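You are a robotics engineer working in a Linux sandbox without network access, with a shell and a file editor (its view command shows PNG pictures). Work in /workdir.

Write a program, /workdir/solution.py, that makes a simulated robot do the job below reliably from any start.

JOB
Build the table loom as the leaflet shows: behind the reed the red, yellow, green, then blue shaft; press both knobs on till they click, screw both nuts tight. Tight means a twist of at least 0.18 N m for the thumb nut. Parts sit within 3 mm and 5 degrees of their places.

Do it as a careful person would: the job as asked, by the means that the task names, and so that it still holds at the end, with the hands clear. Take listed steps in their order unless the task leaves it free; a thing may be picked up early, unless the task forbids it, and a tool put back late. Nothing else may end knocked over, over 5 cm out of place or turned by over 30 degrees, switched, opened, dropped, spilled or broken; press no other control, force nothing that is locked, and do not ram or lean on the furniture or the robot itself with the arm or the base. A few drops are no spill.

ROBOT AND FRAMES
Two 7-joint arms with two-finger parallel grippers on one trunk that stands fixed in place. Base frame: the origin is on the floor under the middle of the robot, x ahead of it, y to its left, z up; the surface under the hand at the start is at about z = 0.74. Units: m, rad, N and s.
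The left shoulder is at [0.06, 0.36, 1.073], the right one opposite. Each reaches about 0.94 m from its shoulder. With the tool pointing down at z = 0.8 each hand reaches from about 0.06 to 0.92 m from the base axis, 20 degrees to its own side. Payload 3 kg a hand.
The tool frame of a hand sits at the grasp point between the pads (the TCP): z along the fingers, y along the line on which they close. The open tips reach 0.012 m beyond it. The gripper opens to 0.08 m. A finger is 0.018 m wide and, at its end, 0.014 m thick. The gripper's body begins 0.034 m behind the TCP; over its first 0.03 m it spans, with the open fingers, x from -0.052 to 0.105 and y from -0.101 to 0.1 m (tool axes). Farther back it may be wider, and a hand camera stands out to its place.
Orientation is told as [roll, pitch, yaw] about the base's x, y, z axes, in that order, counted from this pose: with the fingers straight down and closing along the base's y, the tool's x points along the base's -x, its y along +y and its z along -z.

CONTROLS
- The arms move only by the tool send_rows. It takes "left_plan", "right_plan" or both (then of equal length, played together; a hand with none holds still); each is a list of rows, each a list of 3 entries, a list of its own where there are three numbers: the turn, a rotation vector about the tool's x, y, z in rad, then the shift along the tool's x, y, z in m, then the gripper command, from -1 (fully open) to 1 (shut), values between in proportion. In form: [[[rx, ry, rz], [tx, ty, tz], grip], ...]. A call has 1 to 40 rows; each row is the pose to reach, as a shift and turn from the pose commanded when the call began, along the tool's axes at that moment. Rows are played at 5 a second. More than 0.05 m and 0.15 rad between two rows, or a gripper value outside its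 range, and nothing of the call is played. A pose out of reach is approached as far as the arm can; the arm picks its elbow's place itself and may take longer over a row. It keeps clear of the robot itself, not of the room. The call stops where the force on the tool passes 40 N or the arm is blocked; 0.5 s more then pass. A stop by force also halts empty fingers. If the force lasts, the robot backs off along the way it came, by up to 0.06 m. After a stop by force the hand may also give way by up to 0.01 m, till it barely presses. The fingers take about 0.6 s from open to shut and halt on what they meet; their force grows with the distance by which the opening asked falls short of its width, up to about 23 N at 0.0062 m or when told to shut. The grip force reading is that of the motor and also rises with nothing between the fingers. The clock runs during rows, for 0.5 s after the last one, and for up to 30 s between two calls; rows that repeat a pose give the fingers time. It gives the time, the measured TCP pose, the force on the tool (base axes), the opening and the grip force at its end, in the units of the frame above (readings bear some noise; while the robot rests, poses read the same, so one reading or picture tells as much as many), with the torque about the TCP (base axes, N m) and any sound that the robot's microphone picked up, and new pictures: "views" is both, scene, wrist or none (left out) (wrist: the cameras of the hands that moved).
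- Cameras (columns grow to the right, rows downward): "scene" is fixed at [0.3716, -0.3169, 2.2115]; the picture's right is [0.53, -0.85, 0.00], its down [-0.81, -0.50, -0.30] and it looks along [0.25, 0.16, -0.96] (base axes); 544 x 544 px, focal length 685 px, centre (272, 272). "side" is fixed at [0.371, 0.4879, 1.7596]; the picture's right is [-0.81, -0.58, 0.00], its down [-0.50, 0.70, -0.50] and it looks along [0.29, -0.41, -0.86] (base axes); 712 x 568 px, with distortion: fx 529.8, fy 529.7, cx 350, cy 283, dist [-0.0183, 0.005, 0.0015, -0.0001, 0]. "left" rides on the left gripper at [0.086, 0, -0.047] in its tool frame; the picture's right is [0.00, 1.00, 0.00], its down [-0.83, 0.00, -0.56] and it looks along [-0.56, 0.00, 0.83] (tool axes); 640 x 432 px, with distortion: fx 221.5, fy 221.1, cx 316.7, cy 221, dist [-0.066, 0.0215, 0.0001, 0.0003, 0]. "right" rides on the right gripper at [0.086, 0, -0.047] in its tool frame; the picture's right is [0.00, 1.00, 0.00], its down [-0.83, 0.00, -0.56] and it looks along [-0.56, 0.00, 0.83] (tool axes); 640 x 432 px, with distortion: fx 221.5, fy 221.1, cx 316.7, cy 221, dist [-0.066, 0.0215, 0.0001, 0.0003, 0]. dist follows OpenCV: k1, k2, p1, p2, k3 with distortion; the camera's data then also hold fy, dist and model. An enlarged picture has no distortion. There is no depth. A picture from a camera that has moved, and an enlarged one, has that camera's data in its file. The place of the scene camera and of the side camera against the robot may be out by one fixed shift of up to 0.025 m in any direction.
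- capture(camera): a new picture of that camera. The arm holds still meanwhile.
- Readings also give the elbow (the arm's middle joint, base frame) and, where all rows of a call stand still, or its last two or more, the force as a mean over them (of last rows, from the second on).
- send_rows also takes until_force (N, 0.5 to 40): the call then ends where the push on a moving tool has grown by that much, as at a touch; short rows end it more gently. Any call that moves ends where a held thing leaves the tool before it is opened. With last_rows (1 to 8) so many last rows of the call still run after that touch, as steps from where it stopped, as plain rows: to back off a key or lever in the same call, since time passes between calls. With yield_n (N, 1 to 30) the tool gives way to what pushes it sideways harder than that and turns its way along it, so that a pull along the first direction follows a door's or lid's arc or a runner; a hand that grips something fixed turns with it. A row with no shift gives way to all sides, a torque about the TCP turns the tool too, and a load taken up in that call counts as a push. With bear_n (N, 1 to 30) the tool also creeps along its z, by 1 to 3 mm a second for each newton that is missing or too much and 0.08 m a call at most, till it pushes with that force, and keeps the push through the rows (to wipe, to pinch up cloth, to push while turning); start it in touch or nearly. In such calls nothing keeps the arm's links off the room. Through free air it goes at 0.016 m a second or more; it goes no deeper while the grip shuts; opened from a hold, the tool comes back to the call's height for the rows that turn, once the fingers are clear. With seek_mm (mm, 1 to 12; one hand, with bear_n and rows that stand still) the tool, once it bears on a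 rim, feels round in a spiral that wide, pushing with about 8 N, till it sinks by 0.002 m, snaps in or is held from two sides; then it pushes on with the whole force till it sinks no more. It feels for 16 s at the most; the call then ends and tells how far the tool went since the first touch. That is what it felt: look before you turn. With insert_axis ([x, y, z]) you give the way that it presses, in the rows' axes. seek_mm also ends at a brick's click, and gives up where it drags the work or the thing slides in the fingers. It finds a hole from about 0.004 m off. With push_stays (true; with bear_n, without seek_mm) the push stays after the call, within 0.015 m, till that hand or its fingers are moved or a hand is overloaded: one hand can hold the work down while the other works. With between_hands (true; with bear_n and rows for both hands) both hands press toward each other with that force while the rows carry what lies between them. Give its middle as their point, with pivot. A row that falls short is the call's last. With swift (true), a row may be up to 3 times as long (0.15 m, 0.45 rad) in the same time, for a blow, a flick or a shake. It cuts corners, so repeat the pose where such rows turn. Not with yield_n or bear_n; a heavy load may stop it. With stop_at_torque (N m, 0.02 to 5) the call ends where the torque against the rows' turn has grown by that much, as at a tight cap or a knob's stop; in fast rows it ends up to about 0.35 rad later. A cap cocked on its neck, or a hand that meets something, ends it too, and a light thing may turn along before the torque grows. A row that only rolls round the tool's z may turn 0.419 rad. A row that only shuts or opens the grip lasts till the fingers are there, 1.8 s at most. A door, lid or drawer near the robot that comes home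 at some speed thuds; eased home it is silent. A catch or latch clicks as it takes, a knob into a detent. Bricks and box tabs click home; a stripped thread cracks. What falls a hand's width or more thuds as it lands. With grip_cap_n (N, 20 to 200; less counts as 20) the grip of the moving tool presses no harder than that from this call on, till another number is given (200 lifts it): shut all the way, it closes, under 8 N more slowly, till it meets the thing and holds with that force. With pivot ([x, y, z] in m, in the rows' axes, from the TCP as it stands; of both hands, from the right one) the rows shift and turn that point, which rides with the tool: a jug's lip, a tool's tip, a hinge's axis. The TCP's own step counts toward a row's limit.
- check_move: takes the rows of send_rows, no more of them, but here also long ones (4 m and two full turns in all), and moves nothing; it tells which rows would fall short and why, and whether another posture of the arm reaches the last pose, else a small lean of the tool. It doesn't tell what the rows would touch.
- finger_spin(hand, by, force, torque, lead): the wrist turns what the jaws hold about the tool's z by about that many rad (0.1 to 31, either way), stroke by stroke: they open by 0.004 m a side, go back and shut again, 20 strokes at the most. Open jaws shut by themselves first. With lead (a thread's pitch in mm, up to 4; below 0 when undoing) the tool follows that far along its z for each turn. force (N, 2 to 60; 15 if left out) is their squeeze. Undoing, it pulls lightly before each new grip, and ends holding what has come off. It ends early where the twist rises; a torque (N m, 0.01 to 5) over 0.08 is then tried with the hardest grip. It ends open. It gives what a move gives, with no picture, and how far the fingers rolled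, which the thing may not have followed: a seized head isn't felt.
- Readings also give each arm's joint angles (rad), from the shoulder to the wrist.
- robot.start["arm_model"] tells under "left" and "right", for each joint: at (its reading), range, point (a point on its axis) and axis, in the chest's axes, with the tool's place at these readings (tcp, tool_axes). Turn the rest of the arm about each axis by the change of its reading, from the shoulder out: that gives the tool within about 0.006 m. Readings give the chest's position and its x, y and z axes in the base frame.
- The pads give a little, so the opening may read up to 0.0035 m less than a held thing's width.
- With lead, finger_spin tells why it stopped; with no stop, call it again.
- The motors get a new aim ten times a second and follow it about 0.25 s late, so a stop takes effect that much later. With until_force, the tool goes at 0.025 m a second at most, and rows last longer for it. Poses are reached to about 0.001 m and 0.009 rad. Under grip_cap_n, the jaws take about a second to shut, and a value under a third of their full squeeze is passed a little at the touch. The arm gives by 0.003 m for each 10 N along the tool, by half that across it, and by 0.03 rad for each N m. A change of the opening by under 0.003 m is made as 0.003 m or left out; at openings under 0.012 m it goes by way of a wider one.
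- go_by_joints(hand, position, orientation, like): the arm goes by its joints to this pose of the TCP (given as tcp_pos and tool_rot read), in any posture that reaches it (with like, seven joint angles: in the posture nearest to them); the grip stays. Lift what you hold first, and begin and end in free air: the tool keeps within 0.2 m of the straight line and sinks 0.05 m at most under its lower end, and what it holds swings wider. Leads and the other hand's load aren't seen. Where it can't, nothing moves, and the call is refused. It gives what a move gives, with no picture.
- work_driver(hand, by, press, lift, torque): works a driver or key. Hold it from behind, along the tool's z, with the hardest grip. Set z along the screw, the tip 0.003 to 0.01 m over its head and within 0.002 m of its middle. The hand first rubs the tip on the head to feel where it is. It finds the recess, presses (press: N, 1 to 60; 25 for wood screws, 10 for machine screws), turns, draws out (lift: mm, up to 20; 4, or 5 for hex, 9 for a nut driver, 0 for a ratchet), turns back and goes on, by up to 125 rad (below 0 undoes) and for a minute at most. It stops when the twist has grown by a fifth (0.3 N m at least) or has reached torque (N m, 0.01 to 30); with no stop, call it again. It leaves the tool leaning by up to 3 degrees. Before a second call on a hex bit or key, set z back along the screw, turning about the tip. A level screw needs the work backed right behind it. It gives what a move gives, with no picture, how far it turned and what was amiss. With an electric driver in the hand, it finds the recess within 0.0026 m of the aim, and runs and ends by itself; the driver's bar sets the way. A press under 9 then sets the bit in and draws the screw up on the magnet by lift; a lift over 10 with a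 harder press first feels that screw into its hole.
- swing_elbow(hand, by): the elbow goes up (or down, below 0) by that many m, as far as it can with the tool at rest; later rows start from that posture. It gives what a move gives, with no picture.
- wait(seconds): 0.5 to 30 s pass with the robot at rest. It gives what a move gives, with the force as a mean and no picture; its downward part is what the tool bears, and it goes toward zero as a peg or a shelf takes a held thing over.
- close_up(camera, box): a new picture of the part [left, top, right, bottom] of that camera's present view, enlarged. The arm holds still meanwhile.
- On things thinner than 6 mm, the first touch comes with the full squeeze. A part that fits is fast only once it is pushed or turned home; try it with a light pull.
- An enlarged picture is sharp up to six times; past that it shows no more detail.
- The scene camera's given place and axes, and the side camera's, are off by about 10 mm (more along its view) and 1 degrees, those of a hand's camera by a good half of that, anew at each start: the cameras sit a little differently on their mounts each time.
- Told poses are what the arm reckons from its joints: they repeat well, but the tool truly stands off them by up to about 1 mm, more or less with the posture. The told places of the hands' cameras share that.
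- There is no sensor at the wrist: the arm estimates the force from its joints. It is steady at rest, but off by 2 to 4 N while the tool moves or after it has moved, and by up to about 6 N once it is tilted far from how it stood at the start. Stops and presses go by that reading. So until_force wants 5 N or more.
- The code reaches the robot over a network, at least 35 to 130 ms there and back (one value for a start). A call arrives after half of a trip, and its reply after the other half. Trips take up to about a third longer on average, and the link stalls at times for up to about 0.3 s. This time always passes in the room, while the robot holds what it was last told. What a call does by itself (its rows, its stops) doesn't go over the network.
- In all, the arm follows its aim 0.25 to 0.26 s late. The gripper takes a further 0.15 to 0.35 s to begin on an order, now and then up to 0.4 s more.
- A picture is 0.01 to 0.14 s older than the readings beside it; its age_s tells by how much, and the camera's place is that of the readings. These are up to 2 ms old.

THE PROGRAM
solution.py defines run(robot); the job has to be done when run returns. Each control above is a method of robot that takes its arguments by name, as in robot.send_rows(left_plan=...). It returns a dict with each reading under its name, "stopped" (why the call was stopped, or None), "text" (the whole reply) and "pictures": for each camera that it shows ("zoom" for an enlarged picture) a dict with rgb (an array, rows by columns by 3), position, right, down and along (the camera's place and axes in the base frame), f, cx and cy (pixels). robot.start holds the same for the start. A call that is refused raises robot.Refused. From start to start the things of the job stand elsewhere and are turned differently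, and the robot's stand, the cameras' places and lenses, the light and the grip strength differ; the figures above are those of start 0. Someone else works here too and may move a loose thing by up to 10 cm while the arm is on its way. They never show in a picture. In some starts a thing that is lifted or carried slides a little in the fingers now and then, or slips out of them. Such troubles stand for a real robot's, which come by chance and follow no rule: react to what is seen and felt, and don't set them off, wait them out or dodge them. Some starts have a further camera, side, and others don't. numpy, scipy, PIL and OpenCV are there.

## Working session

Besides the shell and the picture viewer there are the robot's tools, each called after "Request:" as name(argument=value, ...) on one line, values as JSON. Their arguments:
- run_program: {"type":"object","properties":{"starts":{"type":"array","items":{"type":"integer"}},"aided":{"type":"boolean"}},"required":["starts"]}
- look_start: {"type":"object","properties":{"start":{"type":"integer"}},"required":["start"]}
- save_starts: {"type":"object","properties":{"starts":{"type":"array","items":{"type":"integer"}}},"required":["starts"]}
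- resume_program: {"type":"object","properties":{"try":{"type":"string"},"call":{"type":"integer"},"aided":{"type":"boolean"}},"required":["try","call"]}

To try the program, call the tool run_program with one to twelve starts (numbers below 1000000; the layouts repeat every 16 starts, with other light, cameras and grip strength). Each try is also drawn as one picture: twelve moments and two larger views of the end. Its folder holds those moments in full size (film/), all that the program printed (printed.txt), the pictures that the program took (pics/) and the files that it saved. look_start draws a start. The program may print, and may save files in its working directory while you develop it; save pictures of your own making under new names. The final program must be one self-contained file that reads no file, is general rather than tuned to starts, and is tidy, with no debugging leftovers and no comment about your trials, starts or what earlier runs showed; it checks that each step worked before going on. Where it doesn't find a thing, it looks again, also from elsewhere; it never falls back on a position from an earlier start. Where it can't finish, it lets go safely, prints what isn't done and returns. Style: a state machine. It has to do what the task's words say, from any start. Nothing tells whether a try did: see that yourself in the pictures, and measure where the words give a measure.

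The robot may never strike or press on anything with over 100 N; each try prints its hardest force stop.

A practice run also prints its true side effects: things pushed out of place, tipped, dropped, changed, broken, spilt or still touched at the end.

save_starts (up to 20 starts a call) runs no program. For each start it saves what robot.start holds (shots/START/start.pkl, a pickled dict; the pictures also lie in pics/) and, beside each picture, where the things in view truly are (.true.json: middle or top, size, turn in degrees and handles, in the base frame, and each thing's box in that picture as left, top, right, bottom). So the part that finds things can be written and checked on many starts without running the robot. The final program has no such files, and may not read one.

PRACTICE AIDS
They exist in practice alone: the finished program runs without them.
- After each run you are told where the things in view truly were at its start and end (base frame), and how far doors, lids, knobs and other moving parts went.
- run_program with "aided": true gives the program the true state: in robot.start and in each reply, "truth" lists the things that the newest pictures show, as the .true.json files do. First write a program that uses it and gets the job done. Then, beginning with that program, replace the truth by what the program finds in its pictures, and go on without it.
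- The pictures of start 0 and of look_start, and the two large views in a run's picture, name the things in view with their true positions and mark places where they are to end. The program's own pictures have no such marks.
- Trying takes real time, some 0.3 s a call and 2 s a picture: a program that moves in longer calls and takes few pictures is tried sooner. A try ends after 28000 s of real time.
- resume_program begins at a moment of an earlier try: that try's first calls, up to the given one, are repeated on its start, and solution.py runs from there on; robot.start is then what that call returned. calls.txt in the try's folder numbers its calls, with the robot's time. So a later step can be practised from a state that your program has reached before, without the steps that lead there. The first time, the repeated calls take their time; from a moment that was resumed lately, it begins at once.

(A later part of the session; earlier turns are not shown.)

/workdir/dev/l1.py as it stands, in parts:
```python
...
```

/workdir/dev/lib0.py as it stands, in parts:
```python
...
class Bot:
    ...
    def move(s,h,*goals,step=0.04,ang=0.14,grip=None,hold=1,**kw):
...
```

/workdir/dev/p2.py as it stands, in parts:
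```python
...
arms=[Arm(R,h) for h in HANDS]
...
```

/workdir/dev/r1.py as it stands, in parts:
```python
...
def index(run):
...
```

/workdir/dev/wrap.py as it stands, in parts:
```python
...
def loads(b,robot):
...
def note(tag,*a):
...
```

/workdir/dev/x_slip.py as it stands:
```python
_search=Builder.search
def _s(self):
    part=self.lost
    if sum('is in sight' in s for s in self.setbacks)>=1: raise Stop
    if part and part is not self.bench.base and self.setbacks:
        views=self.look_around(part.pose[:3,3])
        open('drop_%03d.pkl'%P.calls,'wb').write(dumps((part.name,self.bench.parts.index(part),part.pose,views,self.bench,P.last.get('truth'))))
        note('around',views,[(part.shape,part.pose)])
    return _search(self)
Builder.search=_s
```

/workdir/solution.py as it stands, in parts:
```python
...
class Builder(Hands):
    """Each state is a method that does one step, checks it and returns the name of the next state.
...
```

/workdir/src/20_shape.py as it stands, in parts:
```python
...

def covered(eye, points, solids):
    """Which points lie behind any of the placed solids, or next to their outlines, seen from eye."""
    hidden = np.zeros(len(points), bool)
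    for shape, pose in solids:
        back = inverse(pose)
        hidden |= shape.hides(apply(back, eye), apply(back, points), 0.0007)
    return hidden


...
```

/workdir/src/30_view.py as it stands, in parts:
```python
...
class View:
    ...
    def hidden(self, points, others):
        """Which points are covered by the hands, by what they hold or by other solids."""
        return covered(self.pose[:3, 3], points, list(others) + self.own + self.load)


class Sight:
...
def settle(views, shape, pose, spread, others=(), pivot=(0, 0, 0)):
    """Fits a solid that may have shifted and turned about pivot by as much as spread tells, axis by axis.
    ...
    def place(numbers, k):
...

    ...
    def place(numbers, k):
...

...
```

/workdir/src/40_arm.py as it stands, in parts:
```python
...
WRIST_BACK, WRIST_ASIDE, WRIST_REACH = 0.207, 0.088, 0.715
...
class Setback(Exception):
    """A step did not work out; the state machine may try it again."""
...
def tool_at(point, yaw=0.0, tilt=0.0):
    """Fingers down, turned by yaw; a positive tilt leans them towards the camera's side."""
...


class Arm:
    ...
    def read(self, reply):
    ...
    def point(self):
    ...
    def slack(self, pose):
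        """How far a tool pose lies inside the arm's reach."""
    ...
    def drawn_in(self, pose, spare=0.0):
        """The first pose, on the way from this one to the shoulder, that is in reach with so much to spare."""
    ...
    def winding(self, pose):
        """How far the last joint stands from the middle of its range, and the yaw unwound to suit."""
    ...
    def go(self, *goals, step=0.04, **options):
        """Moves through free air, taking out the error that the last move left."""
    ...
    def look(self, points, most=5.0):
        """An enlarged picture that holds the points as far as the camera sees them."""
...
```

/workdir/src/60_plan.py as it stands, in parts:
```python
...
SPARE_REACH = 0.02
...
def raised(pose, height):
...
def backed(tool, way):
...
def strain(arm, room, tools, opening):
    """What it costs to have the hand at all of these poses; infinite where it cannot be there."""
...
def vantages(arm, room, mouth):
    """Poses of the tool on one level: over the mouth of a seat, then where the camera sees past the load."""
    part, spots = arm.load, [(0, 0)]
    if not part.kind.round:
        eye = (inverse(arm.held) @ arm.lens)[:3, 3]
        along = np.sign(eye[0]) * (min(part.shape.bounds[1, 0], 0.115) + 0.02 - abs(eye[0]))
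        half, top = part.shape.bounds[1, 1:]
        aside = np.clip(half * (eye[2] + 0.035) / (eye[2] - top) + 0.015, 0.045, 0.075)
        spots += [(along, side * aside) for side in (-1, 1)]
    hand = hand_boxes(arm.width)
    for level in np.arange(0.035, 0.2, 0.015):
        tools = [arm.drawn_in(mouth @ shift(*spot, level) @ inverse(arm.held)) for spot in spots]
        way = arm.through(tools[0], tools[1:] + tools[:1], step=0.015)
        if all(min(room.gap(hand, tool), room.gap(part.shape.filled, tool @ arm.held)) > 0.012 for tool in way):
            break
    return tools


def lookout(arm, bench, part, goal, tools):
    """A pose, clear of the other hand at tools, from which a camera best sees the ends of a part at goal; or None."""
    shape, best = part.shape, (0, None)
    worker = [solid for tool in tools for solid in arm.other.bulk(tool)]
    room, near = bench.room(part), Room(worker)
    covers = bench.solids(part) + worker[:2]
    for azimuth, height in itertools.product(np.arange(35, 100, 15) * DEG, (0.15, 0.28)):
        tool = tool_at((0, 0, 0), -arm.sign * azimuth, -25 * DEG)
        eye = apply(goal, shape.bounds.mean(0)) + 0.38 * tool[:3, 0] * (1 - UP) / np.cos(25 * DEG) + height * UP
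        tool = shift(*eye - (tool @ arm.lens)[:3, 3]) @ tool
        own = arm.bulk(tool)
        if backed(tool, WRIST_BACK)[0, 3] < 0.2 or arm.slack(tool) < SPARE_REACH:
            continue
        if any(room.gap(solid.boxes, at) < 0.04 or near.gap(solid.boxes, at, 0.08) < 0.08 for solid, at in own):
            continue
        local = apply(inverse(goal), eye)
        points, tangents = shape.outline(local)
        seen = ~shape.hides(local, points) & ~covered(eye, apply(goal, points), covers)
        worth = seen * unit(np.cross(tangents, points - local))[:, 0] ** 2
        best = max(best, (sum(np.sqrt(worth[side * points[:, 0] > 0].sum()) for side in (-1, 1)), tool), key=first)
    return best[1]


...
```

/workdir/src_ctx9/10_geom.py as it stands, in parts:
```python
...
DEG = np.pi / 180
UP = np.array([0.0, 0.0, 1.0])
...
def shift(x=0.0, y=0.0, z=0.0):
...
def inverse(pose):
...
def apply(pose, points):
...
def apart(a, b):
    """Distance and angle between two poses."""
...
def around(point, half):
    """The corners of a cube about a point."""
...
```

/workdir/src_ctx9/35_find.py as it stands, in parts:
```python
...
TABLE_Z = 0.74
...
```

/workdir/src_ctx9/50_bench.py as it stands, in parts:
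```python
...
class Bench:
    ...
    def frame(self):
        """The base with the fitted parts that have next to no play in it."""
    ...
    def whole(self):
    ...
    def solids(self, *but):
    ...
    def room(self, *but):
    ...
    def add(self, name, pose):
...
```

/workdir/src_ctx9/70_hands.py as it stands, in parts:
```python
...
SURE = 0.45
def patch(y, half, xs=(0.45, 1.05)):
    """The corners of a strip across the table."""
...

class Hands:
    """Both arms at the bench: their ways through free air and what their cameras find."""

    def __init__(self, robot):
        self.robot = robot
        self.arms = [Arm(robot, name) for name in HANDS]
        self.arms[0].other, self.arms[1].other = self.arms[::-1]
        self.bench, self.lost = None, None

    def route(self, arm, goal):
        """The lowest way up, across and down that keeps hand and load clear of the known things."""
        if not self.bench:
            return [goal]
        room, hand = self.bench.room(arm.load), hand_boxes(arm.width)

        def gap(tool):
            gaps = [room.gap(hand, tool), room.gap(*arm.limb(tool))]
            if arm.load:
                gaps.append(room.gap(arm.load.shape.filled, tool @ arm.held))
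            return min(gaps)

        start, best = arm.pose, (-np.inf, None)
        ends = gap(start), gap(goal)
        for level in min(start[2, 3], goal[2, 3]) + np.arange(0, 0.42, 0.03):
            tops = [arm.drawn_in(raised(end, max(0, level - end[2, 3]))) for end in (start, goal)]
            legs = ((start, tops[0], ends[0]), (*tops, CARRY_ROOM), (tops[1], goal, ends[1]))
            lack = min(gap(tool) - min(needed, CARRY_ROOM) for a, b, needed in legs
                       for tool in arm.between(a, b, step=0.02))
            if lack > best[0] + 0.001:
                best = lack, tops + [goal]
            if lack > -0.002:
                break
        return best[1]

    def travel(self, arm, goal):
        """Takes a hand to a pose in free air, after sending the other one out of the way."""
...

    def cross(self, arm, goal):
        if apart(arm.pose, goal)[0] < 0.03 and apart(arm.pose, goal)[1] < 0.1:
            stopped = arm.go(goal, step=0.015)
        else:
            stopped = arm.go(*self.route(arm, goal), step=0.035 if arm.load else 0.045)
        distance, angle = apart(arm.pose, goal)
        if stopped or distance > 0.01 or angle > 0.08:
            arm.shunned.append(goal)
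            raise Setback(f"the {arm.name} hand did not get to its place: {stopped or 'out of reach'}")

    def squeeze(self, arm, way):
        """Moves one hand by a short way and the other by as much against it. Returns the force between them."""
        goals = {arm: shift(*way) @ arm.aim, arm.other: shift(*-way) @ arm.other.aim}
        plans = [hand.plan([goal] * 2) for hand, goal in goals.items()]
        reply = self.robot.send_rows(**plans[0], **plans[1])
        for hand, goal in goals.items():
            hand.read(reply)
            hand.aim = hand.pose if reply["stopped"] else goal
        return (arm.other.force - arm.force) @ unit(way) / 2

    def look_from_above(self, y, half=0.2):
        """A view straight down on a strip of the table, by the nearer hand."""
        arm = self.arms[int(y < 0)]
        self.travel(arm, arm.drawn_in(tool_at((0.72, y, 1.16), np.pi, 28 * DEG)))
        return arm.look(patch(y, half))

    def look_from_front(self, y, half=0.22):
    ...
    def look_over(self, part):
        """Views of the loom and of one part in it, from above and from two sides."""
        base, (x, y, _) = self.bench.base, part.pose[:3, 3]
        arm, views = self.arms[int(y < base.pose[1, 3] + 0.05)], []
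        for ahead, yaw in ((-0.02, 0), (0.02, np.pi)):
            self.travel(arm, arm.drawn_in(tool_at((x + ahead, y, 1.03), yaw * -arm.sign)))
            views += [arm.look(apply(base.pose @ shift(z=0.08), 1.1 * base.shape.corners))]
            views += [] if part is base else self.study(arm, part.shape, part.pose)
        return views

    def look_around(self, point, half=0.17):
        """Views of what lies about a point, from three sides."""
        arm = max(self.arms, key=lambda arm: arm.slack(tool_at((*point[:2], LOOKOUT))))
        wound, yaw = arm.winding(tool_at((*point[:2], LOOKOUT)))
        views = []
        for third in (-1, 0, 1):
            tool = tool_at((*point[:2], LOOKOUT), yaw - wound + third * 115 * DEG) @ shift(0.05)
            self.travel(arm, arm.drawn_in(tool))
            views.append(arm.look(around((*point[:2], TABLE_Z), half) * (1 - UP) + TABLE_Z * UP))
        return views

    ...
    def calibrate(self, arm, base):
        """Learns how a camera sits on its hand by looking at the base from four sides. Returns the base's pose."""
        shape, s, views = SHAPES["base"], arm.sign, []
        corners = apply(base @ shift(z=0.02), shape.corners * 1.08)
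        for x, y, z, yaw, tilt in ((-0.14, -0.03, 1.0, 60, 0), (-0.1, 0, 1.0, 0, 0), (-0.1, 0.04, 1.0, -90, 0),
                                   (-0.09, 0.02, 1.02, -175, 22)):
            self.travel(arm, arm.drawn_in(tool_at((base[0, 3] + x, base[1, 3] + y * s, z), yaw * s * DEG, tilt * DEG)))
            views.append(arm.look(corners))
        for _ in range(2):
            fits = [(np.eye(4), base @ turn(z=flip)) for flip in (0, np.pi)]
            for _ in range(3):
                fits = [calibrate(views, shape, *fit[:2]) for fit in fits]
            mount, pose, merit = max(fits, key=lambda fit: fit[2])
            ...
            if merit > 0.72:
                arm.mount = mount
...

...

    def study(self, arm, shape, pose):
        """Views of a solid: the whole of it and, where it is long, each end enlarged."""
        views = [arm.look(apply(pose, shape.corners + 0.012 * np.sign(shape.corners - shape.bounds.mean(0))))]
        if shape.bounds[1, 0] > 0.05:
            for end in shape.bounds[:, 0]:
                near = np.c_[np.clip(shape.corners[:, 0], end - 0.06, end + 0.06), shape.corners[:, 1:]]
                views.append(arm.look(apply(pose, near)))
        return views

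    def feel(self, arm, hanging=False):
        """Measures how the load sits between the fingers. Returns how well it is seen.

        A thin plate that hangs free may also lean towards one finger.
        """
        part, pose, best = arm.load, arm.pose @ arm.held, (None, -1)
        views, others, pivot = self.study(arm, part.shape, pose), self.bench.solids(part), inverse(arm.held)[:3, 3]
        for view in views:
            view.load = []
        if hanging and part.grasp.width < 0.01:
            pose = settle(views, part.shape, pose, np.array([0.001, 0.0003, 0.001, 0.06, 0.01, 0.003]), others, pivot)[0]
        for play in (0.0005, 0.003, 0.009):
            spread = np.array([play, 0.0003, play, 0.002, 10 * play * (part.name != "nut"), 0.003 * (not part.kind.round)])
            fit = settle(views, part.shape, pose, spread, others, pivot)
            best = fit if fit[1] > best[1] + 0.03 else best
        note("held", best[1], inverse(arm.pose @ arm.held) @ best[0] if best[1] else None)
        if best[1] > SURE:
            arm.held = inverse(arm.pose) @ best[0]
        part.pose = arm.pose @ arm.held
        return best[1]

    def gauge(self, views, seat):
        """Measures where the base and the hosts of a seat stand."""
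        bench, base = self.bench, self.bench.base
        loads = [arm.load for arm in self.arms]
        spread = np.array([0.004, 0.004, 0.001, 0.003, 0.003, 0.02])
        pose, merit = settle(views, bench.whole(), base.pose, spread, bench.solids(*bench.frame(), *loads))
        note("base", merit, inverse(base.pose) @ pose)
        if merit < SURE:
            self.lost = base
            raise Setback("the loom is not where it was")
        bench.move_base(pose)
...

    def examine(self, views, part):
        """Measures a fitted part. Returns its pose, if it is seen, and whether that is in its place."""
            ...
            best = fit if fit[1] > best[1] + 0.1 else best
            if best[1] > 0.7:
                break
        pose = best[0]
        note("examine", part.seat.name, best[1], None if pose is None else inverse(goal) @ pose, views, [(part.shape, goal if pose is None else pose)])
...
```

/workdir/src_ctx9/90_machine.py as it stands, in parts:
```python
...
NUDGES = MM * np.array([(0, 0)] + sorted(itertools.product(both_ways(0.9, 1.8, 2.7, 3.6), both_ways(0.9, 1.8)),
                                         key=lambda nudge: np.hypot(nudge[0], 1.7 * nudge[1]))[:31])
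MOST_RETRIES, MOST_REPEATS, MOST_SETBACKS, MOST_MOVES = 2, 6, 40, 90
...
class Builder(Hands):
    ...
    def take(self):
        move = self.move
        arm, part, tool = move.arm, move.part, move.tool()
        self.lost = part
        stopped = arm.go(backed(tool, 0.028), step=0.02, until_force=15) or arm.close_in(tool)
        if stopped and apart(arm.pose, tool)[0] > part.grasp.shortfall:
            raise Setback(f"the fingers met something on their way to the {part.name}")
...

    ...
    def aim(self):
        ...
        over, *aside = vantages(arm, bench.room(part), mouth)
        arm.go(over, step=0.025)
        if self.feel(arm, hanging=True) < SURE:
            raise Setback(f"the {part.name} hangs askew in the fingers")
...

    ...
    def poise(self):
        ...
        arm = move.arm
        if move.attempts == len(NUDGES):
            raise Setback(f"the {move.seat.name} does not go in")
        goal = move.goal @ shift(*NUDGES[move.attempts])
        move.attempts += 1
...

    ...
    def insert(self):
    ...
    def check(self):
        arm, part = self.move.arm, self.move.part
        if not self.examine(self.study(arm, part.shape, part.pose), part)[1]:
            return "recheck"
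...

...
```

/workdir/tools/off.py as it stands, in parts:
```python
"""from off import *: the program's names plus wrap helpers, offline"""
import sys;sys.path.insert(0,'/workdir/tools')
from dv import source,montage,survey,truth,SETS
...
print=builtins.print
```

```bash
cd /workdir && cat > tools/ed.py <<'EOF'
def sub(path, old, new, count=1):
    path='/workdir/src/'+path if '/' not in path else path
    s=open(path).read()
    assert s.count(old)>=1, (path, old)
    open(path,'w').write(s.replace(old,new,count))
def cut(path, a, b, new):
    """replace from marker a up to (not including) marker b"""
    path='/workdir/src/'+path if '/' not in path else path
    s=open(path).read()
    i=s.index(a); j=s.index(b,i+1) if b else len(s)
    open(path,'w').write(s[:i]+new+s[j:])
EOF
python3 - <<'EOF'
import sys;sys.path.insert(0,'/workdir/tools')
from ed import *
sub('20_shape.py','def covered(eye','def screened(eye')
sub('30_view.py','return covered(','return screened(')
sub('60_plan.py','~covered(eye','~screened(eye')
sub('60_plan.py','''        if backed(tool, WRIST_BACK)[0, 3] < 0.2 or arm.slack(tool) < SPARE_REACH:
            continue
''','''        if backed(tool, WRIST_BACK)[0, 3] < 0.2 or strain(arm, room, [tool], arm.width) > 2:
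            continue
''')
sub('70_hands.py','''    def route(self, arm, goal):''','''    def route(self, arm, goal, spare):''')
sub('70_hands.py','''arm.drawn_in(raised(end, max(0, level - end[2, 3]))) for end''','''arm.drawn_in(raised(end, max(0, level - end[2, 3])), spare) for end''')
cut('70_hands.py','    def cross(self, arm, goal):','    def squeeze(','''    def cross(self, arm, goal):
        arm.watching = False
        for spare in (0, 0.03):
            if not spare and apart(arm.pose, goal)[0] < 0.03 and apart(arm.pose, goal)[1] < 0.1:
                stopped = arm.go(goal, step=0.015)
            else:
                stopped = arm.go(*self.route(arm, goal, spare), step=0.035 if arm.load else 0.045)
            distance, angle = apart(arm.pose, goal)
            if stopped:
                break
            if distance < 0.01 and angle < 0.08:
                return
        arm.shunned.append(goal)
        raise Setback(f"the {arm.name} hand did not get to its place: {stopped or 'out of reach'}")

    def look_from(self, arm, tool, points):
        self.travel(arm, arm.drawn_in(tool, SPARE_REACH))
        return arm.look(points)

''')
sub('70_hands.py','''        arm = self.arms[int(y < 0)]
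        self.travel(arm, arm.drawn_in(tool_at((0.72, y, 1.16), np.pi, 28 * DEG)))
        return arm.look(patch(y, half))
''','''        return self.look_from(self.arms[int(y < 0)], tool_at((0.72, y, 1.16), np.pi, 28 * DEG), patch(y, half))
''')
sub('70_hands.py','''        arm = self.arms[int(y < 0)]
        self.travel(arm, arm.drawn_in(tool_at((0.6, y, 1.13))))
        return arm.look(patch(y, half))
''','''        return self.look_from(self.arms[int(y < 0)], tool_at((0.6, y, 1.13)), patch(y, half))
''')
sub('70_hands.py','''        for ahead, yaw in ((-0.02, 0), (0.02, np.pi)):
            self.travel(arm, arm.drawn_in(tool_at((x + ahead, y, 1.03), yaw * -arm.sign)))
            views += [arm.look(apply(base.pose @ shift(z=0.08), 1.1 * base.shape.corners))]
''','''        loom = apply(base.pose @ shift(z=0.08), 1.1 * base.shape.corners)
        for ahead, yaw in ((-0.02, 0), (0.02, np.pi)):
            views += [self.look_from(arm, tool_at((x + ahead, y, 1.03), yaw * -arm.sign), loom)]
''')
sub('70_hands.py','''            self.travel(arm, arm.drawn_in(tool))
            views.append(arm.look(around((*point[:2], TABLE_Z), half) * (1 - UP) + TABLE_Z * UP))
''','''            views.append(self.look_from(arm, tool, around(point, half) * (1 - UP) + TABLE_Z * UP))
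''')
sub('70_hands.py','''            self.travel(arm, arm.drawn_in(tool_at((base[0, 3] + x, base[1, 3] + y * s, z), yaw * s * DEG, tilt * DEG)))
            views.append(arm.look(corners))
''','''            tool = tool_at((base[0, 3] + x, base[1, 3] + y * s, z), yaw * s * DEG, tilt * DEG)
            views.append(self.look_from(arm, tool, corners))
''')
cut('70_hands.py','    def study(self, arm, shape, pose):','    def gauge(','''    def study(self, arm, shape, pose):
        """Views of a solid: the whole of it and, where it is long, each end enlarged."""
        views = [arm.look(outskirts(shape, pose))]
        if shape.bounds[1, 0] > 0.05:
            for end in shape.bounds[:, 0]:
                near = np.c_[np.clip(shape.corners[:, 0], end - 0.06, end + 0.06), shape.corners[:, 1:]]
                views.append(arm.look(apply(pose, near)))
        return views

    def post_watcher(self, arm, goal, tools):
        """Brings the idle hand to where it sees the other one's load go to a goal, if there is such a place."""
        watcher = arm.other
        tool = None if watcher.watching else lookout(watcher, self.bench, arm.load, goal, tools)
        if tool is not None:
            self.cross(watcher, tool)
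            watcher.watching = True

    def watch(self, watcher, part):
        """The view of a hand that watches a part, set right by what it shows of the loom. A list of one or none."""
        if not watcher.watching:
            return []
        bench, base = self.bench, self.bench.base
        view = watcher.look(np.vstack([outskirts(thing.shape, thing.pose) for thing in (part, base)]))
        spread = np.array([0.003, 0.003, 0.003, 0.004, 0.004, 0.006])
        pose, merit = settle([view], bench.whole(), base.pose, spread, bench.solids(*bench.frame(), watcher.other.load))
        note("watch", merit, inverse(base.pose) @ pose)
        view.pose = base.pose @ inverse(pose) @ view.pose
        return [view] * (merit > SURE)

    def feel(self, arm, hanging=False):
        """Measures how the load sits between the fingers. Returns how well it is seen.

        A thin plate that hangs free may also lean towards one finger. How far a long part has slid along its
        length shows only to a watching hand.
        """
        part, pivot, merit = arm.load, inverse(arm.held)[:3, 3], -1
        views = [arm.look(outskirts(part.shape, arm.pose @ arm.held))]
        part.pose = pose = arm.pose @ arm.held
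        views += self.watch(arm.other, part)
        for view in views:
            view.load = []
        sliding, tipping, turning = part.kind.round or len(views) > 1, part.name != "nut", not part.kind.round
        spreads = [(play if sliding else 0.0005, 0.0003, play, 0.002, 10 * play * tipping, 0.003 * turning)
                   for play in (0.0005, 0.003, 0.009)]
        if hanging and part.grasp.width < 0.01:
            spreads.insert(1, (0.001, 0.0003, 0.003, 0.06, 0.01, 0.003))
        for spread in spreads:
            fit = settle(views, part.shape, pose, np.array(spread), self.bench.solids(part), pivot)
            if fit[1] > merit + 0.05:
                pose, merit = fit
            if merit > 0.9:
                break
        note("held", merit, inverse(part.pose) @ pose, views, [(part.shape, pose)])
        if merit > SURE:
            part.pose, arm.held = pose, inverse(arm.pose) @ pose
        return merit

''')
sub('70_hands.py','''class Hands:''','''def outskirts(shape, pose):
    """The corners of a box that holds a placed solid with some room to spare."""
    return apply(pose, shape.corners + 0.012 * np.sign(shape.corners - shape.bounds.mean(0)))


class Hands:''')
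sub('70_hands.py','''            if best[1] > 0.7:
                break
''','')
sub('90_machine.py','''        arm.go(over, step=0.025)
        if self.feel''','''        if not part.kind.round:
            self.post_watcher(arm, move.goal, [move.goal @ inverse(arm.held), over, *aside])
        arm.go(over, step=0.025)
        if self.feel''')
sub('90_machine.py','''        if not self.examine(self.study(arm, part.shape, part.pose), part)[1]:''','''        if not self.examine(self.study(arm, part.shape, part.pose) + self.watch(arm.other, part), part)[1]:''')
sub('90_machine.py','''1.7 * nudge[1]))[:31])''','''1.7 * nudge[1]))[:19])''')
sub('90_machine.py','''        if move.attempts == len(NUDGES):
''','''        if move.attempts == len(NUDGES):
            move.retries = MOST_RETRIES
''')
sub('90_machine.py','''        move = self.move
        if move and move.seat and move.arm.load and not move.arm.bereft:''','''        move = self.move
        if move and move.turns and not move.proven and move.retries < MOST_RETRIES:
            move.retries += 1
            return "screw"
        if move and move.seat and move.arm.load and not move.arm.bereft:''')
EOF
cat tools/off.py; cat dev/p2.py
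```

```text
"""from off import *: the program's names plus wrap helpers, offline"""
import sys;sys.path.insert(0,'/workdir/tools')
from dv import source,montage,survey,truth,SETS
CONF=dict(blob=None,stop=None,state=None)
exec(source()+open('/workdir/dev/wrap.py').read())
import glob
def ck(run,n): return loads(open(glob.glob(f'/workdir/runs/{run}*/ck_{n:03d}_*')[0],'rb').read(),None)[0]
import builtins
print=builtins.print
"""offline full plan over layouts: p2.py [jolt] idx..."""
import sys;sys.path.insert(0,'tools')
from dv import *
exec(source(60))
import time
class R: start=pickle.load(open('shots/0/start.pkl','rb'))
arms=[Arm(R,h) for h in HANDS]
def bench_of(s):
    tb,found=pickle.load(open(f'tmp/found{s}.pkl','rb'));b=Bench(tb,found[0][2])
    for n,m,p in found[1:]: b.add(n,p)
    b.free[:]=True
    return b
def desc(m):
    g=m.grip;t=np.arctan2(g[2,0],-g[2,2])/DEG
    return '%s%.1f(t%.0f o%.0f h%.0f%s)'%(m.arm.name[0].upper(),m.cost,t,g[0,3]*1e3,g[2,3]*1e3,' l%.0f'%(m.lean/DEG) if m.lean else '')
for k in sys.argv[1:]:
    s=SETS[int(k)];t0=time.time();b=bench_of(s);steps=leaflet();line=[]
    for n in range(45):
        op=[[x for x in st if not x.part] for st in steps if not all(x.part for x in st)]
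        if not op: break
        t=time.time()
        m=clearing_move(arms,b,op) or drawing_move(arms,b) or fitting_move(arms,b,op[0])
        t=time.time()-t;tt=' %.0fs'%t if t>5 else ''
        if not m: line.append('FAIL '+op[0][0].name);break
        m.part.pose=m.goal
        if m.seat:
            m.part.seat,m.seat.part,m.part.place=m.seat,m.part,m.place
            if m.cost>3 or tt: line.append(m.seat.name.replace(' shaft','').replace(' roller','R').replace(' ','')[:9]+':'+desc(m)+tt)
        else: line.append(('PARK' if m.part is not b.base else '')+m.part.name.split()[-1]+':'+desc(m)+('@%.2f,%.2f'%tuple(m.goal[:2,3]))+tt)
    print(k,'%.0fs n%d'%(time.time()-t0,n),' '.join(line),flush=True)
```

```bash
cd /workdir && cat > dev/w1.py <<'EOF'
"""lookouts on recorded aim checkpoints"""
import sys;sys.path.insert(0,'/workdir/tools')
from off import *
import time
for run in sys.argv[1:]:
    seen=set();line=[]
    for f in sorted(glob.glob(f'/workdir/runs/{run}*/ck_*_aim_*')):
        b=loads(open(f,'rb').read(),None)[0];m=b.move
        if m.seat.name in seen or m.part.kind.round: continue
        seen.add(m.seat.name);arm=m.arm
        mouth=m.goal@shift(z=m.seat.depth)
        over,*aside=vantages(arm,b.bench.room(m.part),mouth)
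        t=time.time();tool=lookout(arm.other,b.bench,m.part,m.goal,[m.goal@inverse(arm.held),over,*aside]);t=time.time()-t
        if tool is None: line.append(m.seat.name+':NONE');continue
        line.append('%s %s az%.0f (%.2f %.2f %.2f)'%(m.seat.name.replace(' ','')[:8],arm.other.name[0],abs(arm.other.winding(tool)[1])/DEG,*tool[:3,3]))
    print(run,'%.1fs'%t,'; '.join(line))
EOF
OMP_NUM_THREADS=1 python3 dev/w1.py 044_start1009 044_start1010 043_start1007 041 040 035_start1001
```

```text
044_start1009 0.1s rightsid r az80 (0.58 -0.45 1.07); leftside r az95 (0.64 -0.23 1.07); clothrol l az35 (0.30 0.09 1.09); warproll l az35 (0.48 0.10 1.09); backbeam r az35 (0.52 -0.22 0.99); frontbea r az50 (0.31 -0.28 1.12); leftpost l az80 (0.58 0.31 1.12); rightpos l az95 (0.67 0.14 1.12); redshaft l az35 (0.37 0.10 1.00); yellowsh l az35 (0.39 0.10 1.00); greensha l az35 (0.42 0.11 1.00); blueshaf l az35 (0.44 0.11 1.00); castleto r az35 (0.41 -0.22 1.07); reed l az35 (0.33 0.10 1.09); reedcap r az35 (0.33 -0.22 1.03)
044_start1010 0.1s rightsid r az95 (0.64 -0.54 1.07); leftside r az95 (0.64 -0.32 1.07); warproll l az35 (0.47 0.00 0.96); clothrol l az35 (0.29 0.00 1.09); backbeam l az35 (0.51 0.01 1.12); frontbea r az50 (0.30 -0.37 1.12); leftpost l az80 (0.58 0.22 1.12); rightpos l az95 (0.65 0.04 1.12); redshaft l az35 (0.36 0.01 1.00); yellowsh l az35 (0.38 0.01 1.00); greensha l az35 (0.41 0.01 1.00); blueshaf l az35 (0.43 0.01 1.00); castleto r az35 (0.40 -0.31 1.06); reed l az35 (0.32 0.01 1.09); reedcap r az35 (0.32 -0.31 1.03)
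043_start1007 0.1s rightsid r az95 (0.63 -0.45 1.07); leftside r az95 (0.63 -0.22 1.07); clothrol l az35 (0.28 0.10 1.09); warproll l az35 (0.47 0.10 1.09); backbeam r az35 (0.51 -0.22 1.12); frontbea r az50 (0.30 -0.27 0.99); leftpost l az80 (0.57 0.31 1.12); rightpos l az95 (0.65 0.14 1.12); redshaft l az35 (0.35 0.11 1.00); yellowsh l az35 (0.38 0.10 1.00); greensha l az35 (0.40 0.11 1.00); blueshaf l az35 (0.43 0.11 1.00); castleto r az35 (0.39 -0.22 1.07); reed l az35 (0.32 0.11 1.09); reedcap r az35 (0.32 -0.22 1.03)
041 0.1s 
040 0.1s rightsid r az95 (0.63 -0.40 1.07); leftside r az95 (0.63 -0.17 1.07); clothrol l az35 (0.29 0.15 1.09); warproll l az35 (0.47 0.15 1.09); backbeam r az35 (0.51 -0.17 1.12); frontbea r az50 (0.30 -0.22 1.12); leftpost l az80 (0.58 0.36 1.12); rightpos l az95 (0.65 0.19 1.12); redshaft l az35 (0.36 0.16 1.00)
035_start1001 0.1s rightsid r az95 (0.64 -0.50 1.07); leftside r az95 (0.64 -0.27 1.07); warproll l az35 (0.48 0.05 0.96); clothrol l az35 (0.30 0.04 1.09)
```

```bash
cd /workdir && cat >> dev/x_slip.py <<'EOF'
_choose=Builder.choose
def _c(self):
    if P.calls>1900: raise Stop
    return _choose(self)
Builder.choose=_c
EOF
python3 tools/build.py x=dev/x_slip.py && python3 -c "import ast;ast.parse(open('solution.py').read())"
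```

```text
(no output)
```

Request:
run_program(starts=[1008,1010])

```text
start 1008: the program ran to its end; ended at 1553 s after 937 calls; force stops 0; side effects: none; picture: runs/045_start1008/film.png
truly, at the start (base frame, m): loom base middle [0.759, -0.05, 0.753], turned 84.0 degrees; loom side middle [0.719, 0.418, 0.79], turned -86.0 degrees; breast beam middle [0.791, 0.142, 0.753], turned -4.0 degrees; castle post middle [0.912, -0.471, 0.837], turned -110.0 degrees; loom side middle [0.891, 0.359, 0.79], turned -92.0 degrees; breast beam middle [0.789, 0.204, 0.753], turned -2.0 degrees; castle post middle [0.696, -0.546, 0.837], turned -75.0 degrees; cloth roller middle [0.588, -0.373, 0.761], turned 0.0 degrees; warp roller middle [0.662, -0.373, 0.761], turned 180.0 degrees; red heddle shaft middle [0.84, -0.34, 0.797], turned -90.0 degrees; yellow heddle shaft middle [0.756, -0.34, 0.797], turned -90.0 degrees; green heddle shaft middle [0.882, -0.34, 0.797], turned -90.0 degrees; blue heddle shaft middle [0.798, -0.34, 0.797], turned -90.0 degrees; loom reed middle [0.924, -0.34, 0.812], turned -90.0 degrees; reed cap middle [0.83, 0.264, 0.752], turned -8.0 degrees; castle top middle [0.723, 0.532, 0.748], turned -155.0 degrees
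truly, at the end (base frame, m): loom base middle [0.622, -0.057, 0.752], turned 92.0 degrees; loom side middle [0.625, -0.17, 0.799], turned -88.0 degrees; breast beam middle [0.489, -0.062, 0.845], turned -88.0 degrees; castle post middle [0.61, -0.144, 0.846], turned -88.0 degrees; loom side middle [0.617, 0.056, 0.799], turned -88.0 degrees; breast beam middle [0.753, -0.052, 0.847], turned -88.0 degrees; castle post middle [0.604, 0.029, 0.846], turned 92.0 degrees; cloth roller middle [0.713, -0.044, 0.819], turned -178.0 degrees; warp roller middle [0.529, -0.05, 0.817], turned 2.0 degrees; red heddle shaft middle [0.642, -0.056, 0.852], turned -88.0 degrees; yellow heddle shaft middle [0.618, -0.057, 0.851], turned -88.0 degrees; green heddle shaft middle [0.595, -0.058, 0.851], turned -88.0 degrees; blue heddle shaft middle [0.57, -0.059, 0.851], turned -88.0 degrees; loom reed middle [0.679, -0.055, 0.817], turned -88.0 degrees; reed cap middle [0.679, -0.054, 0.886], turned -88.0 degrees; castle top middle [0.606, -0.058, 0.922], turned 92.0 degrees
All steps of the leaflet are done, but the reed looks out of its place.

start 1010: the program ran to its end; ended at 891 s after 639 calls; force stops 0; side effects: none; picture: runs/045_start1010/film.png
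truly, at the start (base frame, m): loom base middle [0.785, -0.146, 0.753], turned -89.0 degrees; loom side middle [0.895, 0.306, 0.79], turned -90.0 degrees; breast beam middle [0.796, 0.034, 0.753], turned 6.0 degrees; castle post middle [0.869, -0.566, 0.837], turned -78.0 degrees; loom side middle [0.836, 0.362, 0.79], turned -94.0 degrees; breast beam middle [0.778, 0.105, 0.753], turned 1.0 degrees; castle post middle [0.726, -0.643, 0.837], turned -80.0 degrees; cloth roller middle [0.588, -0.473, 0.761], turned 0.0 degrees; warp roller middle [0.662, -0.473, 0.761], turned 180.0 degrees; red heddle shaft middle [0.84, -0.44, 0.797], turned -90.0 degrees; yellow heddle shaft middle [0.756, -0.44, 0.797], turned -90.0 degrees; green heddle shaft middle [0.882, -0.44, 0.797], turned -90.0 degrees; blue heddle shaft middle [0.798, -0.44, 0.797], turned -90.0 degrees; loom reed middle [0.924, -0.44, 0.812], turned -90.0 degrees; reed cap middle [0.8, 0.15, 0.752], turned 1.0 degrees; castle top middle [0.796, 0.207, 0.748], turned 3.0 degrees
truly, at the end (base frame, m): loom base middle [0.612, -0.16, 0.752], turned -91.0 degrees; loom side middle [0.609, -0.272, 0.799], turned -91.0 degrees; breast beam middle [0.796, 0.034, 0.753], turned 6.0 degrees; castle post middle [0.869, -0.566, 0.837], turned -78.0 degrees; loom side middle [0.614, -0.047, 0.799], turned -91.0 degrees; breast beam middle [0.743, -0.163, 0.847], turned -91.0 degrees; castle post middle [0.726, -0.643, 0.837], turned -80.0 degrees; cloth roller middle [0.519, -0.167, 0.817], turned -1.0 degrees; warp roller middle [0.703, -0.172, 0.819], turned 179.0 degrees; red heddle shaft middle [0.84, -0.44, 0.797], turned -90.0 degrees; yellow heddle shaft middle [0.756, -0.44, 0.797], turned -90.0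 degrees; green heddle shaft middle [0.882, -0.44, 0.797], turned -90.0 degrees; blue heddle shaft middle [0.798, -0.44, 0.797], turned -90.0 degrees; loom reed middle [0.924, -0.44, 0.812], turned -90.0 degrees; reed cap middle [0.8, 0.15, 0.752], turned 1.0 degrees; castle top middle [0.796, 0.207, 0.748], turned 3.0 degrees
Setback: the fingers met something on their way to the beam
Setback: the fingers met something on their way to the beam
Setback: the left hand did not get to its place: out of reach
Setback: the left hand did not get to its place: out of reach
Setback: the left hand did not get to its place: out of reach
Setback: the left hand did not get to its place: out of reach
Setback: the left hand did not get to its place: out of reach
Setback: the left hand did not get to its place: out of reach
Setback: the left hand did not get to its place: out of reach
Not done: front beam, left post, right post, red shaft, yellow shaft, green shaft, blue shaft, castle top, left nut, right nut, reed, reed cap
```

```bash
cd /workdir; OMP_NUM_THREADS=1 python3 dev/l1.py 045 | cut -c1-330; grep -n "examine\|watch" runs/045_start1008/log.txt | cut -c1-120 | awk 'NR%1==0' | head -120
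```

```text
== 045_start1008

[3 c49] park base l: sea
[8 c70] left side l: aim I
[16 c108] right side l: aim I
[24 c147] cloth roller r: aim I
[32 c188] warp roller r: aim I
[40 c232] cloth knob l: ali (0.89 x-0.8 z1.4 r-0 p-53) P
[48 c263] warp knob l: ali P
[56 c292] front beam l: aim I
[64 c332] back beam l: aim I aim I
[74 c399] right post r: aim I
[82 c442] left post r: aim (0.82 x-1.4 z0.5 r-0 p7) I aim I
[92 c506] red shaft r: aim (0.94 x-2.5 z-6.0 r1 p28) I
[100 c544] yellow shaft r: aim I (0.90 x6.4 z0.1 r-1 p-2)
[108 c582] green shaft r: aim I
[116 c621] blue shaft r: aim I
[124 c659] castle top l: aim I
[132 c699] left nut l: aim I
[143 c730] right nut l: aim I aim I I I
[159 c785] reed r: aim I aim I
[169 c849] reed cap l: aim I (0.95 x-0.9 z0.2 r0 p35) aim I (0.95 x-0.9 z-0.9 r0 p35) I (0.96 x-0.9 z0.2 r0 p48) I
== 045_start1010

[3 c48] park base r: sea
[8 c64] park base r: sea
[13 c81] right side l: aim I
[21 c121] left side l: aim (0.82 x1.4 z0.1 r1 p0) (0.87 x-1.3 z-0.4 r1 p1) I
[29 c162] cloth roller r: aim I
[37 c203] warp roller r: aim I
[45 c241] warp knob r: ali (0.94 x0.7 z-1.5 r0 p-57) P
[53 c281] cloth knob r: ali P
[61 c310] back beam r: aim (0.98 x-7.1 z-0.6 r-0 p16) I (0.97 x1.3 z0.5 r-0 p11) aim I I I I aim I I I I aim I I I I aim (0.91 x-2.1 z0.2 r0 p5) I (0.96 x1.3 z0.2 r0 p8) I I I aim I
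[91 c556] front beam l: !the fingers met something on their way to the beam rec sea
[97 c579] front beam l: !the fingers met something on their way to the beam rec sea !the left hand did not get to its place: out of reach rec sea !the left hand did not get to its place: out of reach rec sea !the left hand did not get to its place: out of reach rec sea !the left hand did not get to its place: out of reach rec se
22:   watch 0.85 [ 0.4 -0.4 -0.1 -2.4 -0.5  0.3]
27:   watch 0.89 [ 0.2 -0.4 -0.4  1.7 -1.8 -2.7]
31:   watch 0.90 [ 0.3 -0.3 -0.5  2.2 -3.  -1. ]
34:   watch 0.89 [ 0.  -0.3 -0.3  2.1 -2.8 -0.4]
39:   watch 0.89 [ 0.1 -0.2 -0.4  1.3 -4.  -2.9]
40:   examine left side 0.94 [-0.1 -0.1  0.   2.   1.3  0.3]
49:   watch 0.85 [ 0.1 -0.1 -0.6  0.7 -4.3 -3. ]
54:   watch 0.85 [ 0.1 -0.4 -0.5  0.5 -3.2 -2.1]
58:   watch 0.87 [ 0.1 -0.4 -0.4  0.3 -3.6 -2.1]
61:   watch 0.85 [ 0.  -0.4 -0.6  0.  -3.1 -2.5]
66:   watch 0.88 [ 0.1 -0.5 -0.7  0.1 -2.1 -2.5]
67:   examine right side 0.92 [ 0.1  0.1 -0.1  2.6  1.7  1.2]
76:   watch 0.92 [-0.8 -0.1  0.2 -0.2  1.8  0.2]
83:   watch 0.93 [-0.6  0.5  0.5 -0.5  5.   3.5]
87:   watch 0.92 [-0.5  0.6  0.6 -0.3  5.   3.4]
90:   watch 0.91 [-0.5  0.5  0.4  0.5  4.8  3.4]
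95:   watch 0.90 [-0.5  0.6  0.5  0.4  5.1  3.1]
96:   examine cloth roller 0.77 [ 0.3 -0.3  0.2 -0.   5.2 -1.6]
105:   watch 0.90 [-1.2  0.9  0.6  0.4  5.3  3.6]
112:   watch 0.90 [-0.3  0.5  0.8 -0.6  3.6  2.1]
116:   watch 0.91 [-0.3  0.6  0.7 -0.4  3.6  1.9]
119:   watch 0.90 [-0.6  0.   0.5 -0.5  4.5  2.4]
124:   watch 0.88 [-0.5  0.1  0.5 -0.2  3.7  2.5]
125:   examine warp roller 0.83 [ 0.1 -0.5 -0.1 -0.1  1.8  1.6]
183:   watch 0.89 [ 0.7 -0.6 -0.1 -0.9 -0.5  1.2]
190:   watch 0.89 [ 0.7 -1.1 -1.  -0.5 -4.  -1.6]
194:   watch 0.90 [ 0.7 -1.1 -1.2 -0.1 -4.1 -2. ]
197:   watch 0.90 [ 0.6 -1.1 -1.1 -0.4 -4.2 -2.1]
202:   watch 0.91 [ 0.7 -1.1 -1.1 -0.2 -4.1 -2.1]
203:   examine front beam 0.88 [ 0.1 -0.  -0.   0.8 -0.5 -1.2]
212:   watch 0.89 [ 0.5 -1.7 -1.2 -0.6 -4.7 -2.4]
219:   watch 0.88 [ 0.2 -1.5 -1.1 -0.4 -5.5 -1.8]
223:   watch 0.90 [ 0.2 -1.6 -1.  -0.9 -6.9 -1.4]
226:   watch 0.87 [  0.   -1.2  -0.6  -0.7 -10.3  -0.1]
230:   watch 0.89 [ 0.4 -1.4 -1.2 -1.7 -6.3 -2.2]
237:   watch 0.88 [ 0.3 -1.7 -1.3 -1.2 -5.9 -2.4]
241:   watch 0.90 [ 0.2 -2.1 -1.6 -1.9 -6.3 -2.6]
244:   watch 0.89 [ 0.3 -2.  -1.3 -1.6 -9.4 -2.1]
249:   watch 0.92 [ 0.2 -1.3 -1.2 -1.6 -5.  -2.6]
250:   examine back beam 0.91 [-0.  -0.3  0.4  6.6  2.6  0.9]
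259:   watch 0.87 [-1.1  0.6  0.5 -0.7 -0.2  1.2]
264:   watch 0.87 [-0.5  0.2  0.8 -3.1  0.9  4.7]
268:   watch 0.88 [-0.5  0.2  0.8 -3.   1.2  5.2]
271:   watch 0.87 [-0.5  0.1  0.8 -3.   1.1  4.8]
276:   watch 0.82 [-0.7  0.2  0.9 -1.8  2.2  3.1]
277:   examine right post 0.94 [-0.4 -0.2 -1.  -0.9  2.4 -0.6]
286:   watch 0.84 [-0.8  0.2  0.4 -1.8  4.3  2.9]
291:   watch 0.83 [-1.4  1.4  1.2  4.8  6.2  0.5]
295:   watch 0.86 [-1.5  1.5  1.2  4.7  6.4  0.2]
299:   watch 0.88 [-1.4  1.3  1.1  4.4  5.8  0.6]
304:   watch 0.85 [-1.5  1.4  1.4  4.7  6.6  0.4]
308:   watch 0.86 [-1.6  1.5  1.4  5.1  6.8  0.3]
311:   watch 0.85 [-1.6  1.3  1.   3.4  6.3  0.4]
316:   watch 0.87 [-1.6  1.3  0.7  3.6  5.3 -0.3]
317:   examine left post 0.94 [-0.4  0.  -0.2 -0.6  3.1 -2. ]
326:   watch 0.85 [-1.1  0.7  0.9  2.9  4.6  0.1]
333:   watch 0.86 [-1.1 -0.7  0.5 -2.8  4.7  1.9]
337:   watch 0.85 [-1.1 -0.6  0.4 -2.9  4.5  1.7]
340:   watch 0.86 [-1.1 -0.7  0.3 -2.9  4.6  1.7]
345:   watch 0.86 [-1.1 -0.8  0.3 -3.1  4.9  1.6]
346:   examine red shaft 0.89 [-0.6 -0.3 -1.  -1.1 -1.7 -0.5]
355:   watch 0.87 [-1.  -0.7  0.6 -2.7  5.5  1.5]
362:   watch 0.85 [-1.1 -0.6  0.7 -3.   5.2  2.2]
366:   watch 0.82 [-0.8 -0.5  0.7 -2.9  4.3  2.4]
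369:   watch 0.85 [-0.9 -0.5  0.7 -3.1  5.   2.4]
374:   watch 0.85 [-0.9 -0.5  0.4 -2.3  3.9  2.4]
375:   examine yellow shaft 0.96 [ 6.2 -0.2 -0.9 -3.9 -5.  -2.1]
384:   watch 0.84 [-0.7 -0.2  0.3 -0.5  2.9  2.1]
391:   watch 0.85 [-0.7 -0.5  0.3 -0.1  3.3  1.9]
395:   watch 0.84 [-0.7 -0.5  0.3 -0.5  3.5  2.1]
398:   watch 0.84 [-0.6 -0.2  0.8 -1.6  4.9  2.6]
403:   watch 0.85 [-0.6 -0.4  0.3 -0.8  3.   2.4]
404:   examine green shaft 0.90 [-0.8 -0.  -1.   0.1  0.5  1.8]
413:   watch 0.83 [-0.5 -0.8  0.2 -0.6  3.6  2.1]
420:   watch 0.85 [-0.3 -0.6  0.4 -0.4  3.7  2.3]
424:   watch 0.83 [-0.3 -0.6  0.5 -0.9  4.1  2.4]
427:   watch 0.82 [-0.3 -0.4  0.7 -1.4  5.1  2.6]
432:   watch 0.83 [-0.4 -0.7  0.2 -0.6  3.1  2.5]
433:   examine blue shaft 0.90 [-0.6  0.4 -0.9 -1.3 -0.3 -1.2]
442:   watch 0.85 [ 0.7 -1.5 -0.8 -2.7 -1.   1. ]
449:   watch 0.86 [ 0.3 -2.  -1.5 -2.  -3.9 -2.2]
453:   watch 0.89 [ 0.2 -1.8 -1.3 -1.5 -4.  -2.1]
456:   watch 0.90 [ 0.4 -1.8 -1.3 -1.2 -4.1 -2. ]
461:   watch 0.88 [ 0.3 -1.8 -1.6 -0.8 -3.  -2. ]
462:   examine castle top 0.79 [-0.2  0.3  0.1  3.  -4.6 -0.7]
552:   watch 0.89 [-0.8 -0.1 -0.6 -3.6 -0.2  0.5]
557:   watch 0.88 [-1.3 -0.1  0.  -4.1  3.1  3.3]
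561:   watch 0.89 [-1.3  0.1  0.1 -3.8  3.6  2.8]
565:   watch 0.89 [-1.1 -0.1 -0.2 -3.6  1.8  3.6]
570:   watch 0.88 [-1.3 -0.3  0.  -3.5  2.8  3. ]
574:   watch 0.89 [-1.3 -0.1  0.2 -3.2  3.5  3. ]
579:   watch 0.90 [-1.2 -0.2  0.1 -3.4  1.6  3.1]
580:   examine reed 0.89 [-0.3  0.2  0.3  4.7  1.8 -3.4]
589:   watch 0.90 [ 0.8 -0.9 -0.6 -1.4 -1.6  0.1]
595:   watch 0.89 [ 0.4 -1.3 -0.7 -3.1 -2.8 -3.1]
599:   watch 0.89 [ 0.4 -1.2 -0.8 -2.6 -2.8 -2.8]
603:   watch 0.89 [ 0.4 -1.3 -1.  -3.1 -2.1 -2.9]
609:   watch 0.89 [ 0.4 -1.5 -0.7 -2.7 -1.9 -2.4]
613:   watch 0.89 [ 0.5 -1.4 -0.7 -2.4 -2.  -2.5]
618:   watch 0.89 [ 0.3 -1.5 -0.5 -2.5 -2.2 -3. ]
623:   watch 0.88 [ 0.4 -1.5 -0.7 -2.6 -1.9 -2.7]
626:   watch 0.90 [ 0.4 -1.5 -0.7 -2.6 -2.  -2.6]
631:   watch 0.90 [ 0.3 -1.5 -0.8 -3.1 -1.3 -3.1]
632:   examine reed cap 0.97 [-0.1 -0.2  0.4  3.2 -1.7 -0. ]
636:   examine right side 0.92 [-0.   0.1 -0.1 -3.7 -0.5 -2.4]
637:   examine left side 0.95 [ 0.  -0.1 -0.1  4.9 -2.5  1.8]
638:   examine left post 0.91 [ 0.3  0.  -0.4 -1.6 -1.2 -1.4]
639:   examine right post 0.93 [-0.1  0.3 -0.4  0.2  0.2 -1.4]
640:   examine reed 0.78 [ 0.7  0.1  6.   0.9 -1.9  1.4]
641:   examine red shaft 0.72 [ 0.8  0.2 -0.  -1.7  6.4 -0. ]
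642:   examine yellow shaft 0.90 [ 0.9  0.8 -0.1  4.5  5.9  0.6]
643:   examine green shaft 0.89 [ 2.7 -0.3 -2.4  0.5  2.   1.1]
644:   examine blue shaft 0.64 [ 0.   1.1  0.7 -2.2  0.8 -0.4]
645:   examine cloth roller 0.94 [ 1.7  0.  -0.4 -0.1  3.7 -2.3]
646:   examine warp roller 0.93 [1.9 0.4 0.1 0.  4.2 2.3]
647:   examine front beam 0.96 [-0.3  0.1 -0.1 -3.4 -0.2 -0.5]
648:   examine back beam 0.94 [ 0.3 -0.5  0.7 -3.9 -1.   0.2]
649:   examine castle top 0.99 [ 0.1  0.1  0.2  2.  -1.1  5.4]
650:   examine reed cap 0.99 [-0.1 -0.2  0.7  4.1  0.2 -0. ]
651:   examine cloth knob 0.94 [ 0.8  0.3  1.4 -0.  -0.  -0. ]
```

```bash
cd /workdir && tail -70 runs/045_start1010/log.txt | cut -c1-260
```

```text
   watch 0.88 [ 0.6  0.3  0.4  1.1 -2.4 -3.4]
   held 0.95 [0.  0.  0.1 0.1 0.7 0.4]
   sink [ 3.4 -0.1  5.8  1.1  7.2  2.6] [6.7 4.8] [ 0.9  1.7 -1.6]
[86] aim c528 t688 
   watch 0.88 [ 0.6  0.2  0.4  1.1 -2.2 -3.6]
   held 0.93 [-0.1 -0.2  0.3  0.  -0.5 -1.8]
   base 0.89 [ 0.1  0.   0.3 -0.4 -0.8 -0.5]
   host 0.94 [ 0.   0.  -0.1 -0.6  0.1  0.7]
   host 0.92 [-0.   0.1  0.  -3.5  0.2 -1.6]
   aim
   goal [ 0.1  0.  -0.  -0.  -0.  -0.1]
   watch 0.88 [ 0.5 -0.1  0.1  0.8 -1.3 -3.5]
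   held 0.92 [-0.  -0.  -0.   0.1  1.4 -1.8]
[87] insert c542 t696 
   over [-2.8 -0.2 12.7  0.1  3.8  0.4]
   watch 0.89 [ 0.1  0.   0.3  1.6 -1.6 -1.8]
   held 0.91 [ 0.1 -0.  -0.1 -0.   1.8 -0.4]
   sink [-2.   0.3  3.8  3.2  3.7  0.9] [4.3 3.3] [-2.   0.6 -3.5]
   watch 0.89 [ 0.2  0.1  0.2  1.8 -1.4 -1.7]
   held 0.93 [ 0.1  0.1 -0.   0.1  1.7  0.9]
   sink [-2.   0.2 -0.  -2.6  5.8  1.2] [ 0.7 -0.8] [-0.5  1.1 -2.2]
[88] release c550 t702 
[89] check c552 t705 
   watch 0.88 [ 0.4 -0.1  0.2  1.8 -1.5 -2.5]
   examine back beam 0.85 [-0.2  0.1 -0.1  2.4  0.5 -0.5]
[90] choose c556 t705 
[91] sight c556 t705 front beam l
   sight 0.90 [ 1.  -0.9 -0.   0.   0.1 -4.2]
[92] take c561 t716 
Setback: the fingers met something on their way to the beam
[93] recover c562 t718 
[94] choose c565 t726 
[95] search c565 t726 
   around
   search []
[96] choose c579 t760 
[97] sight c579 t760 front beam l
   sight 0.83 [ 0.9  3.7 -0.8 -0.   0.7 -2.6]
[98] take c584 t767 
Setback: the fingers met something on their way to the beam
[99] recover c585 t769 
[100] choose c587 t775 
[101] search c587 t775 
Setback: the left hand did not get to its place: out of reach
[102] recover c592 t784 
[103] choose c595 t792 
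[104] search c595 t792 
Setback: the left hand did not get to its place: out of reach
[105] recover c600 t801 
[106] choose c602 t808 
[107] search c602 t808 
Setback: the left hand did not get to its place: out of reach
[108] recover c607 t818 
[109] choose c609 t824 
[110] search c609 t824 
Setback: the left hand did not get to its place: out of reach
[111] recover c614 t834 
[112] choose c616 t840 
[113] search c616 t840 
Setback: the left hand did not get to its place: out of reach
[114] recover c621 t850 
[115] choose c624 t857 
[116] search c624 t857 
Setback: the left hand did not get to its place: out of reach
[117] recover c629 t867 
[118] choose c632 t874 
[119] search c632 t874 
Setback: the left hand did not get to its place: out of reach
[120] give_up c637 t884 
Not done: front beam, left post, right post, red shaft, yellow shaft, green shaft, blue shaft, castle top, left nut, right nut, reed, reed cap
```

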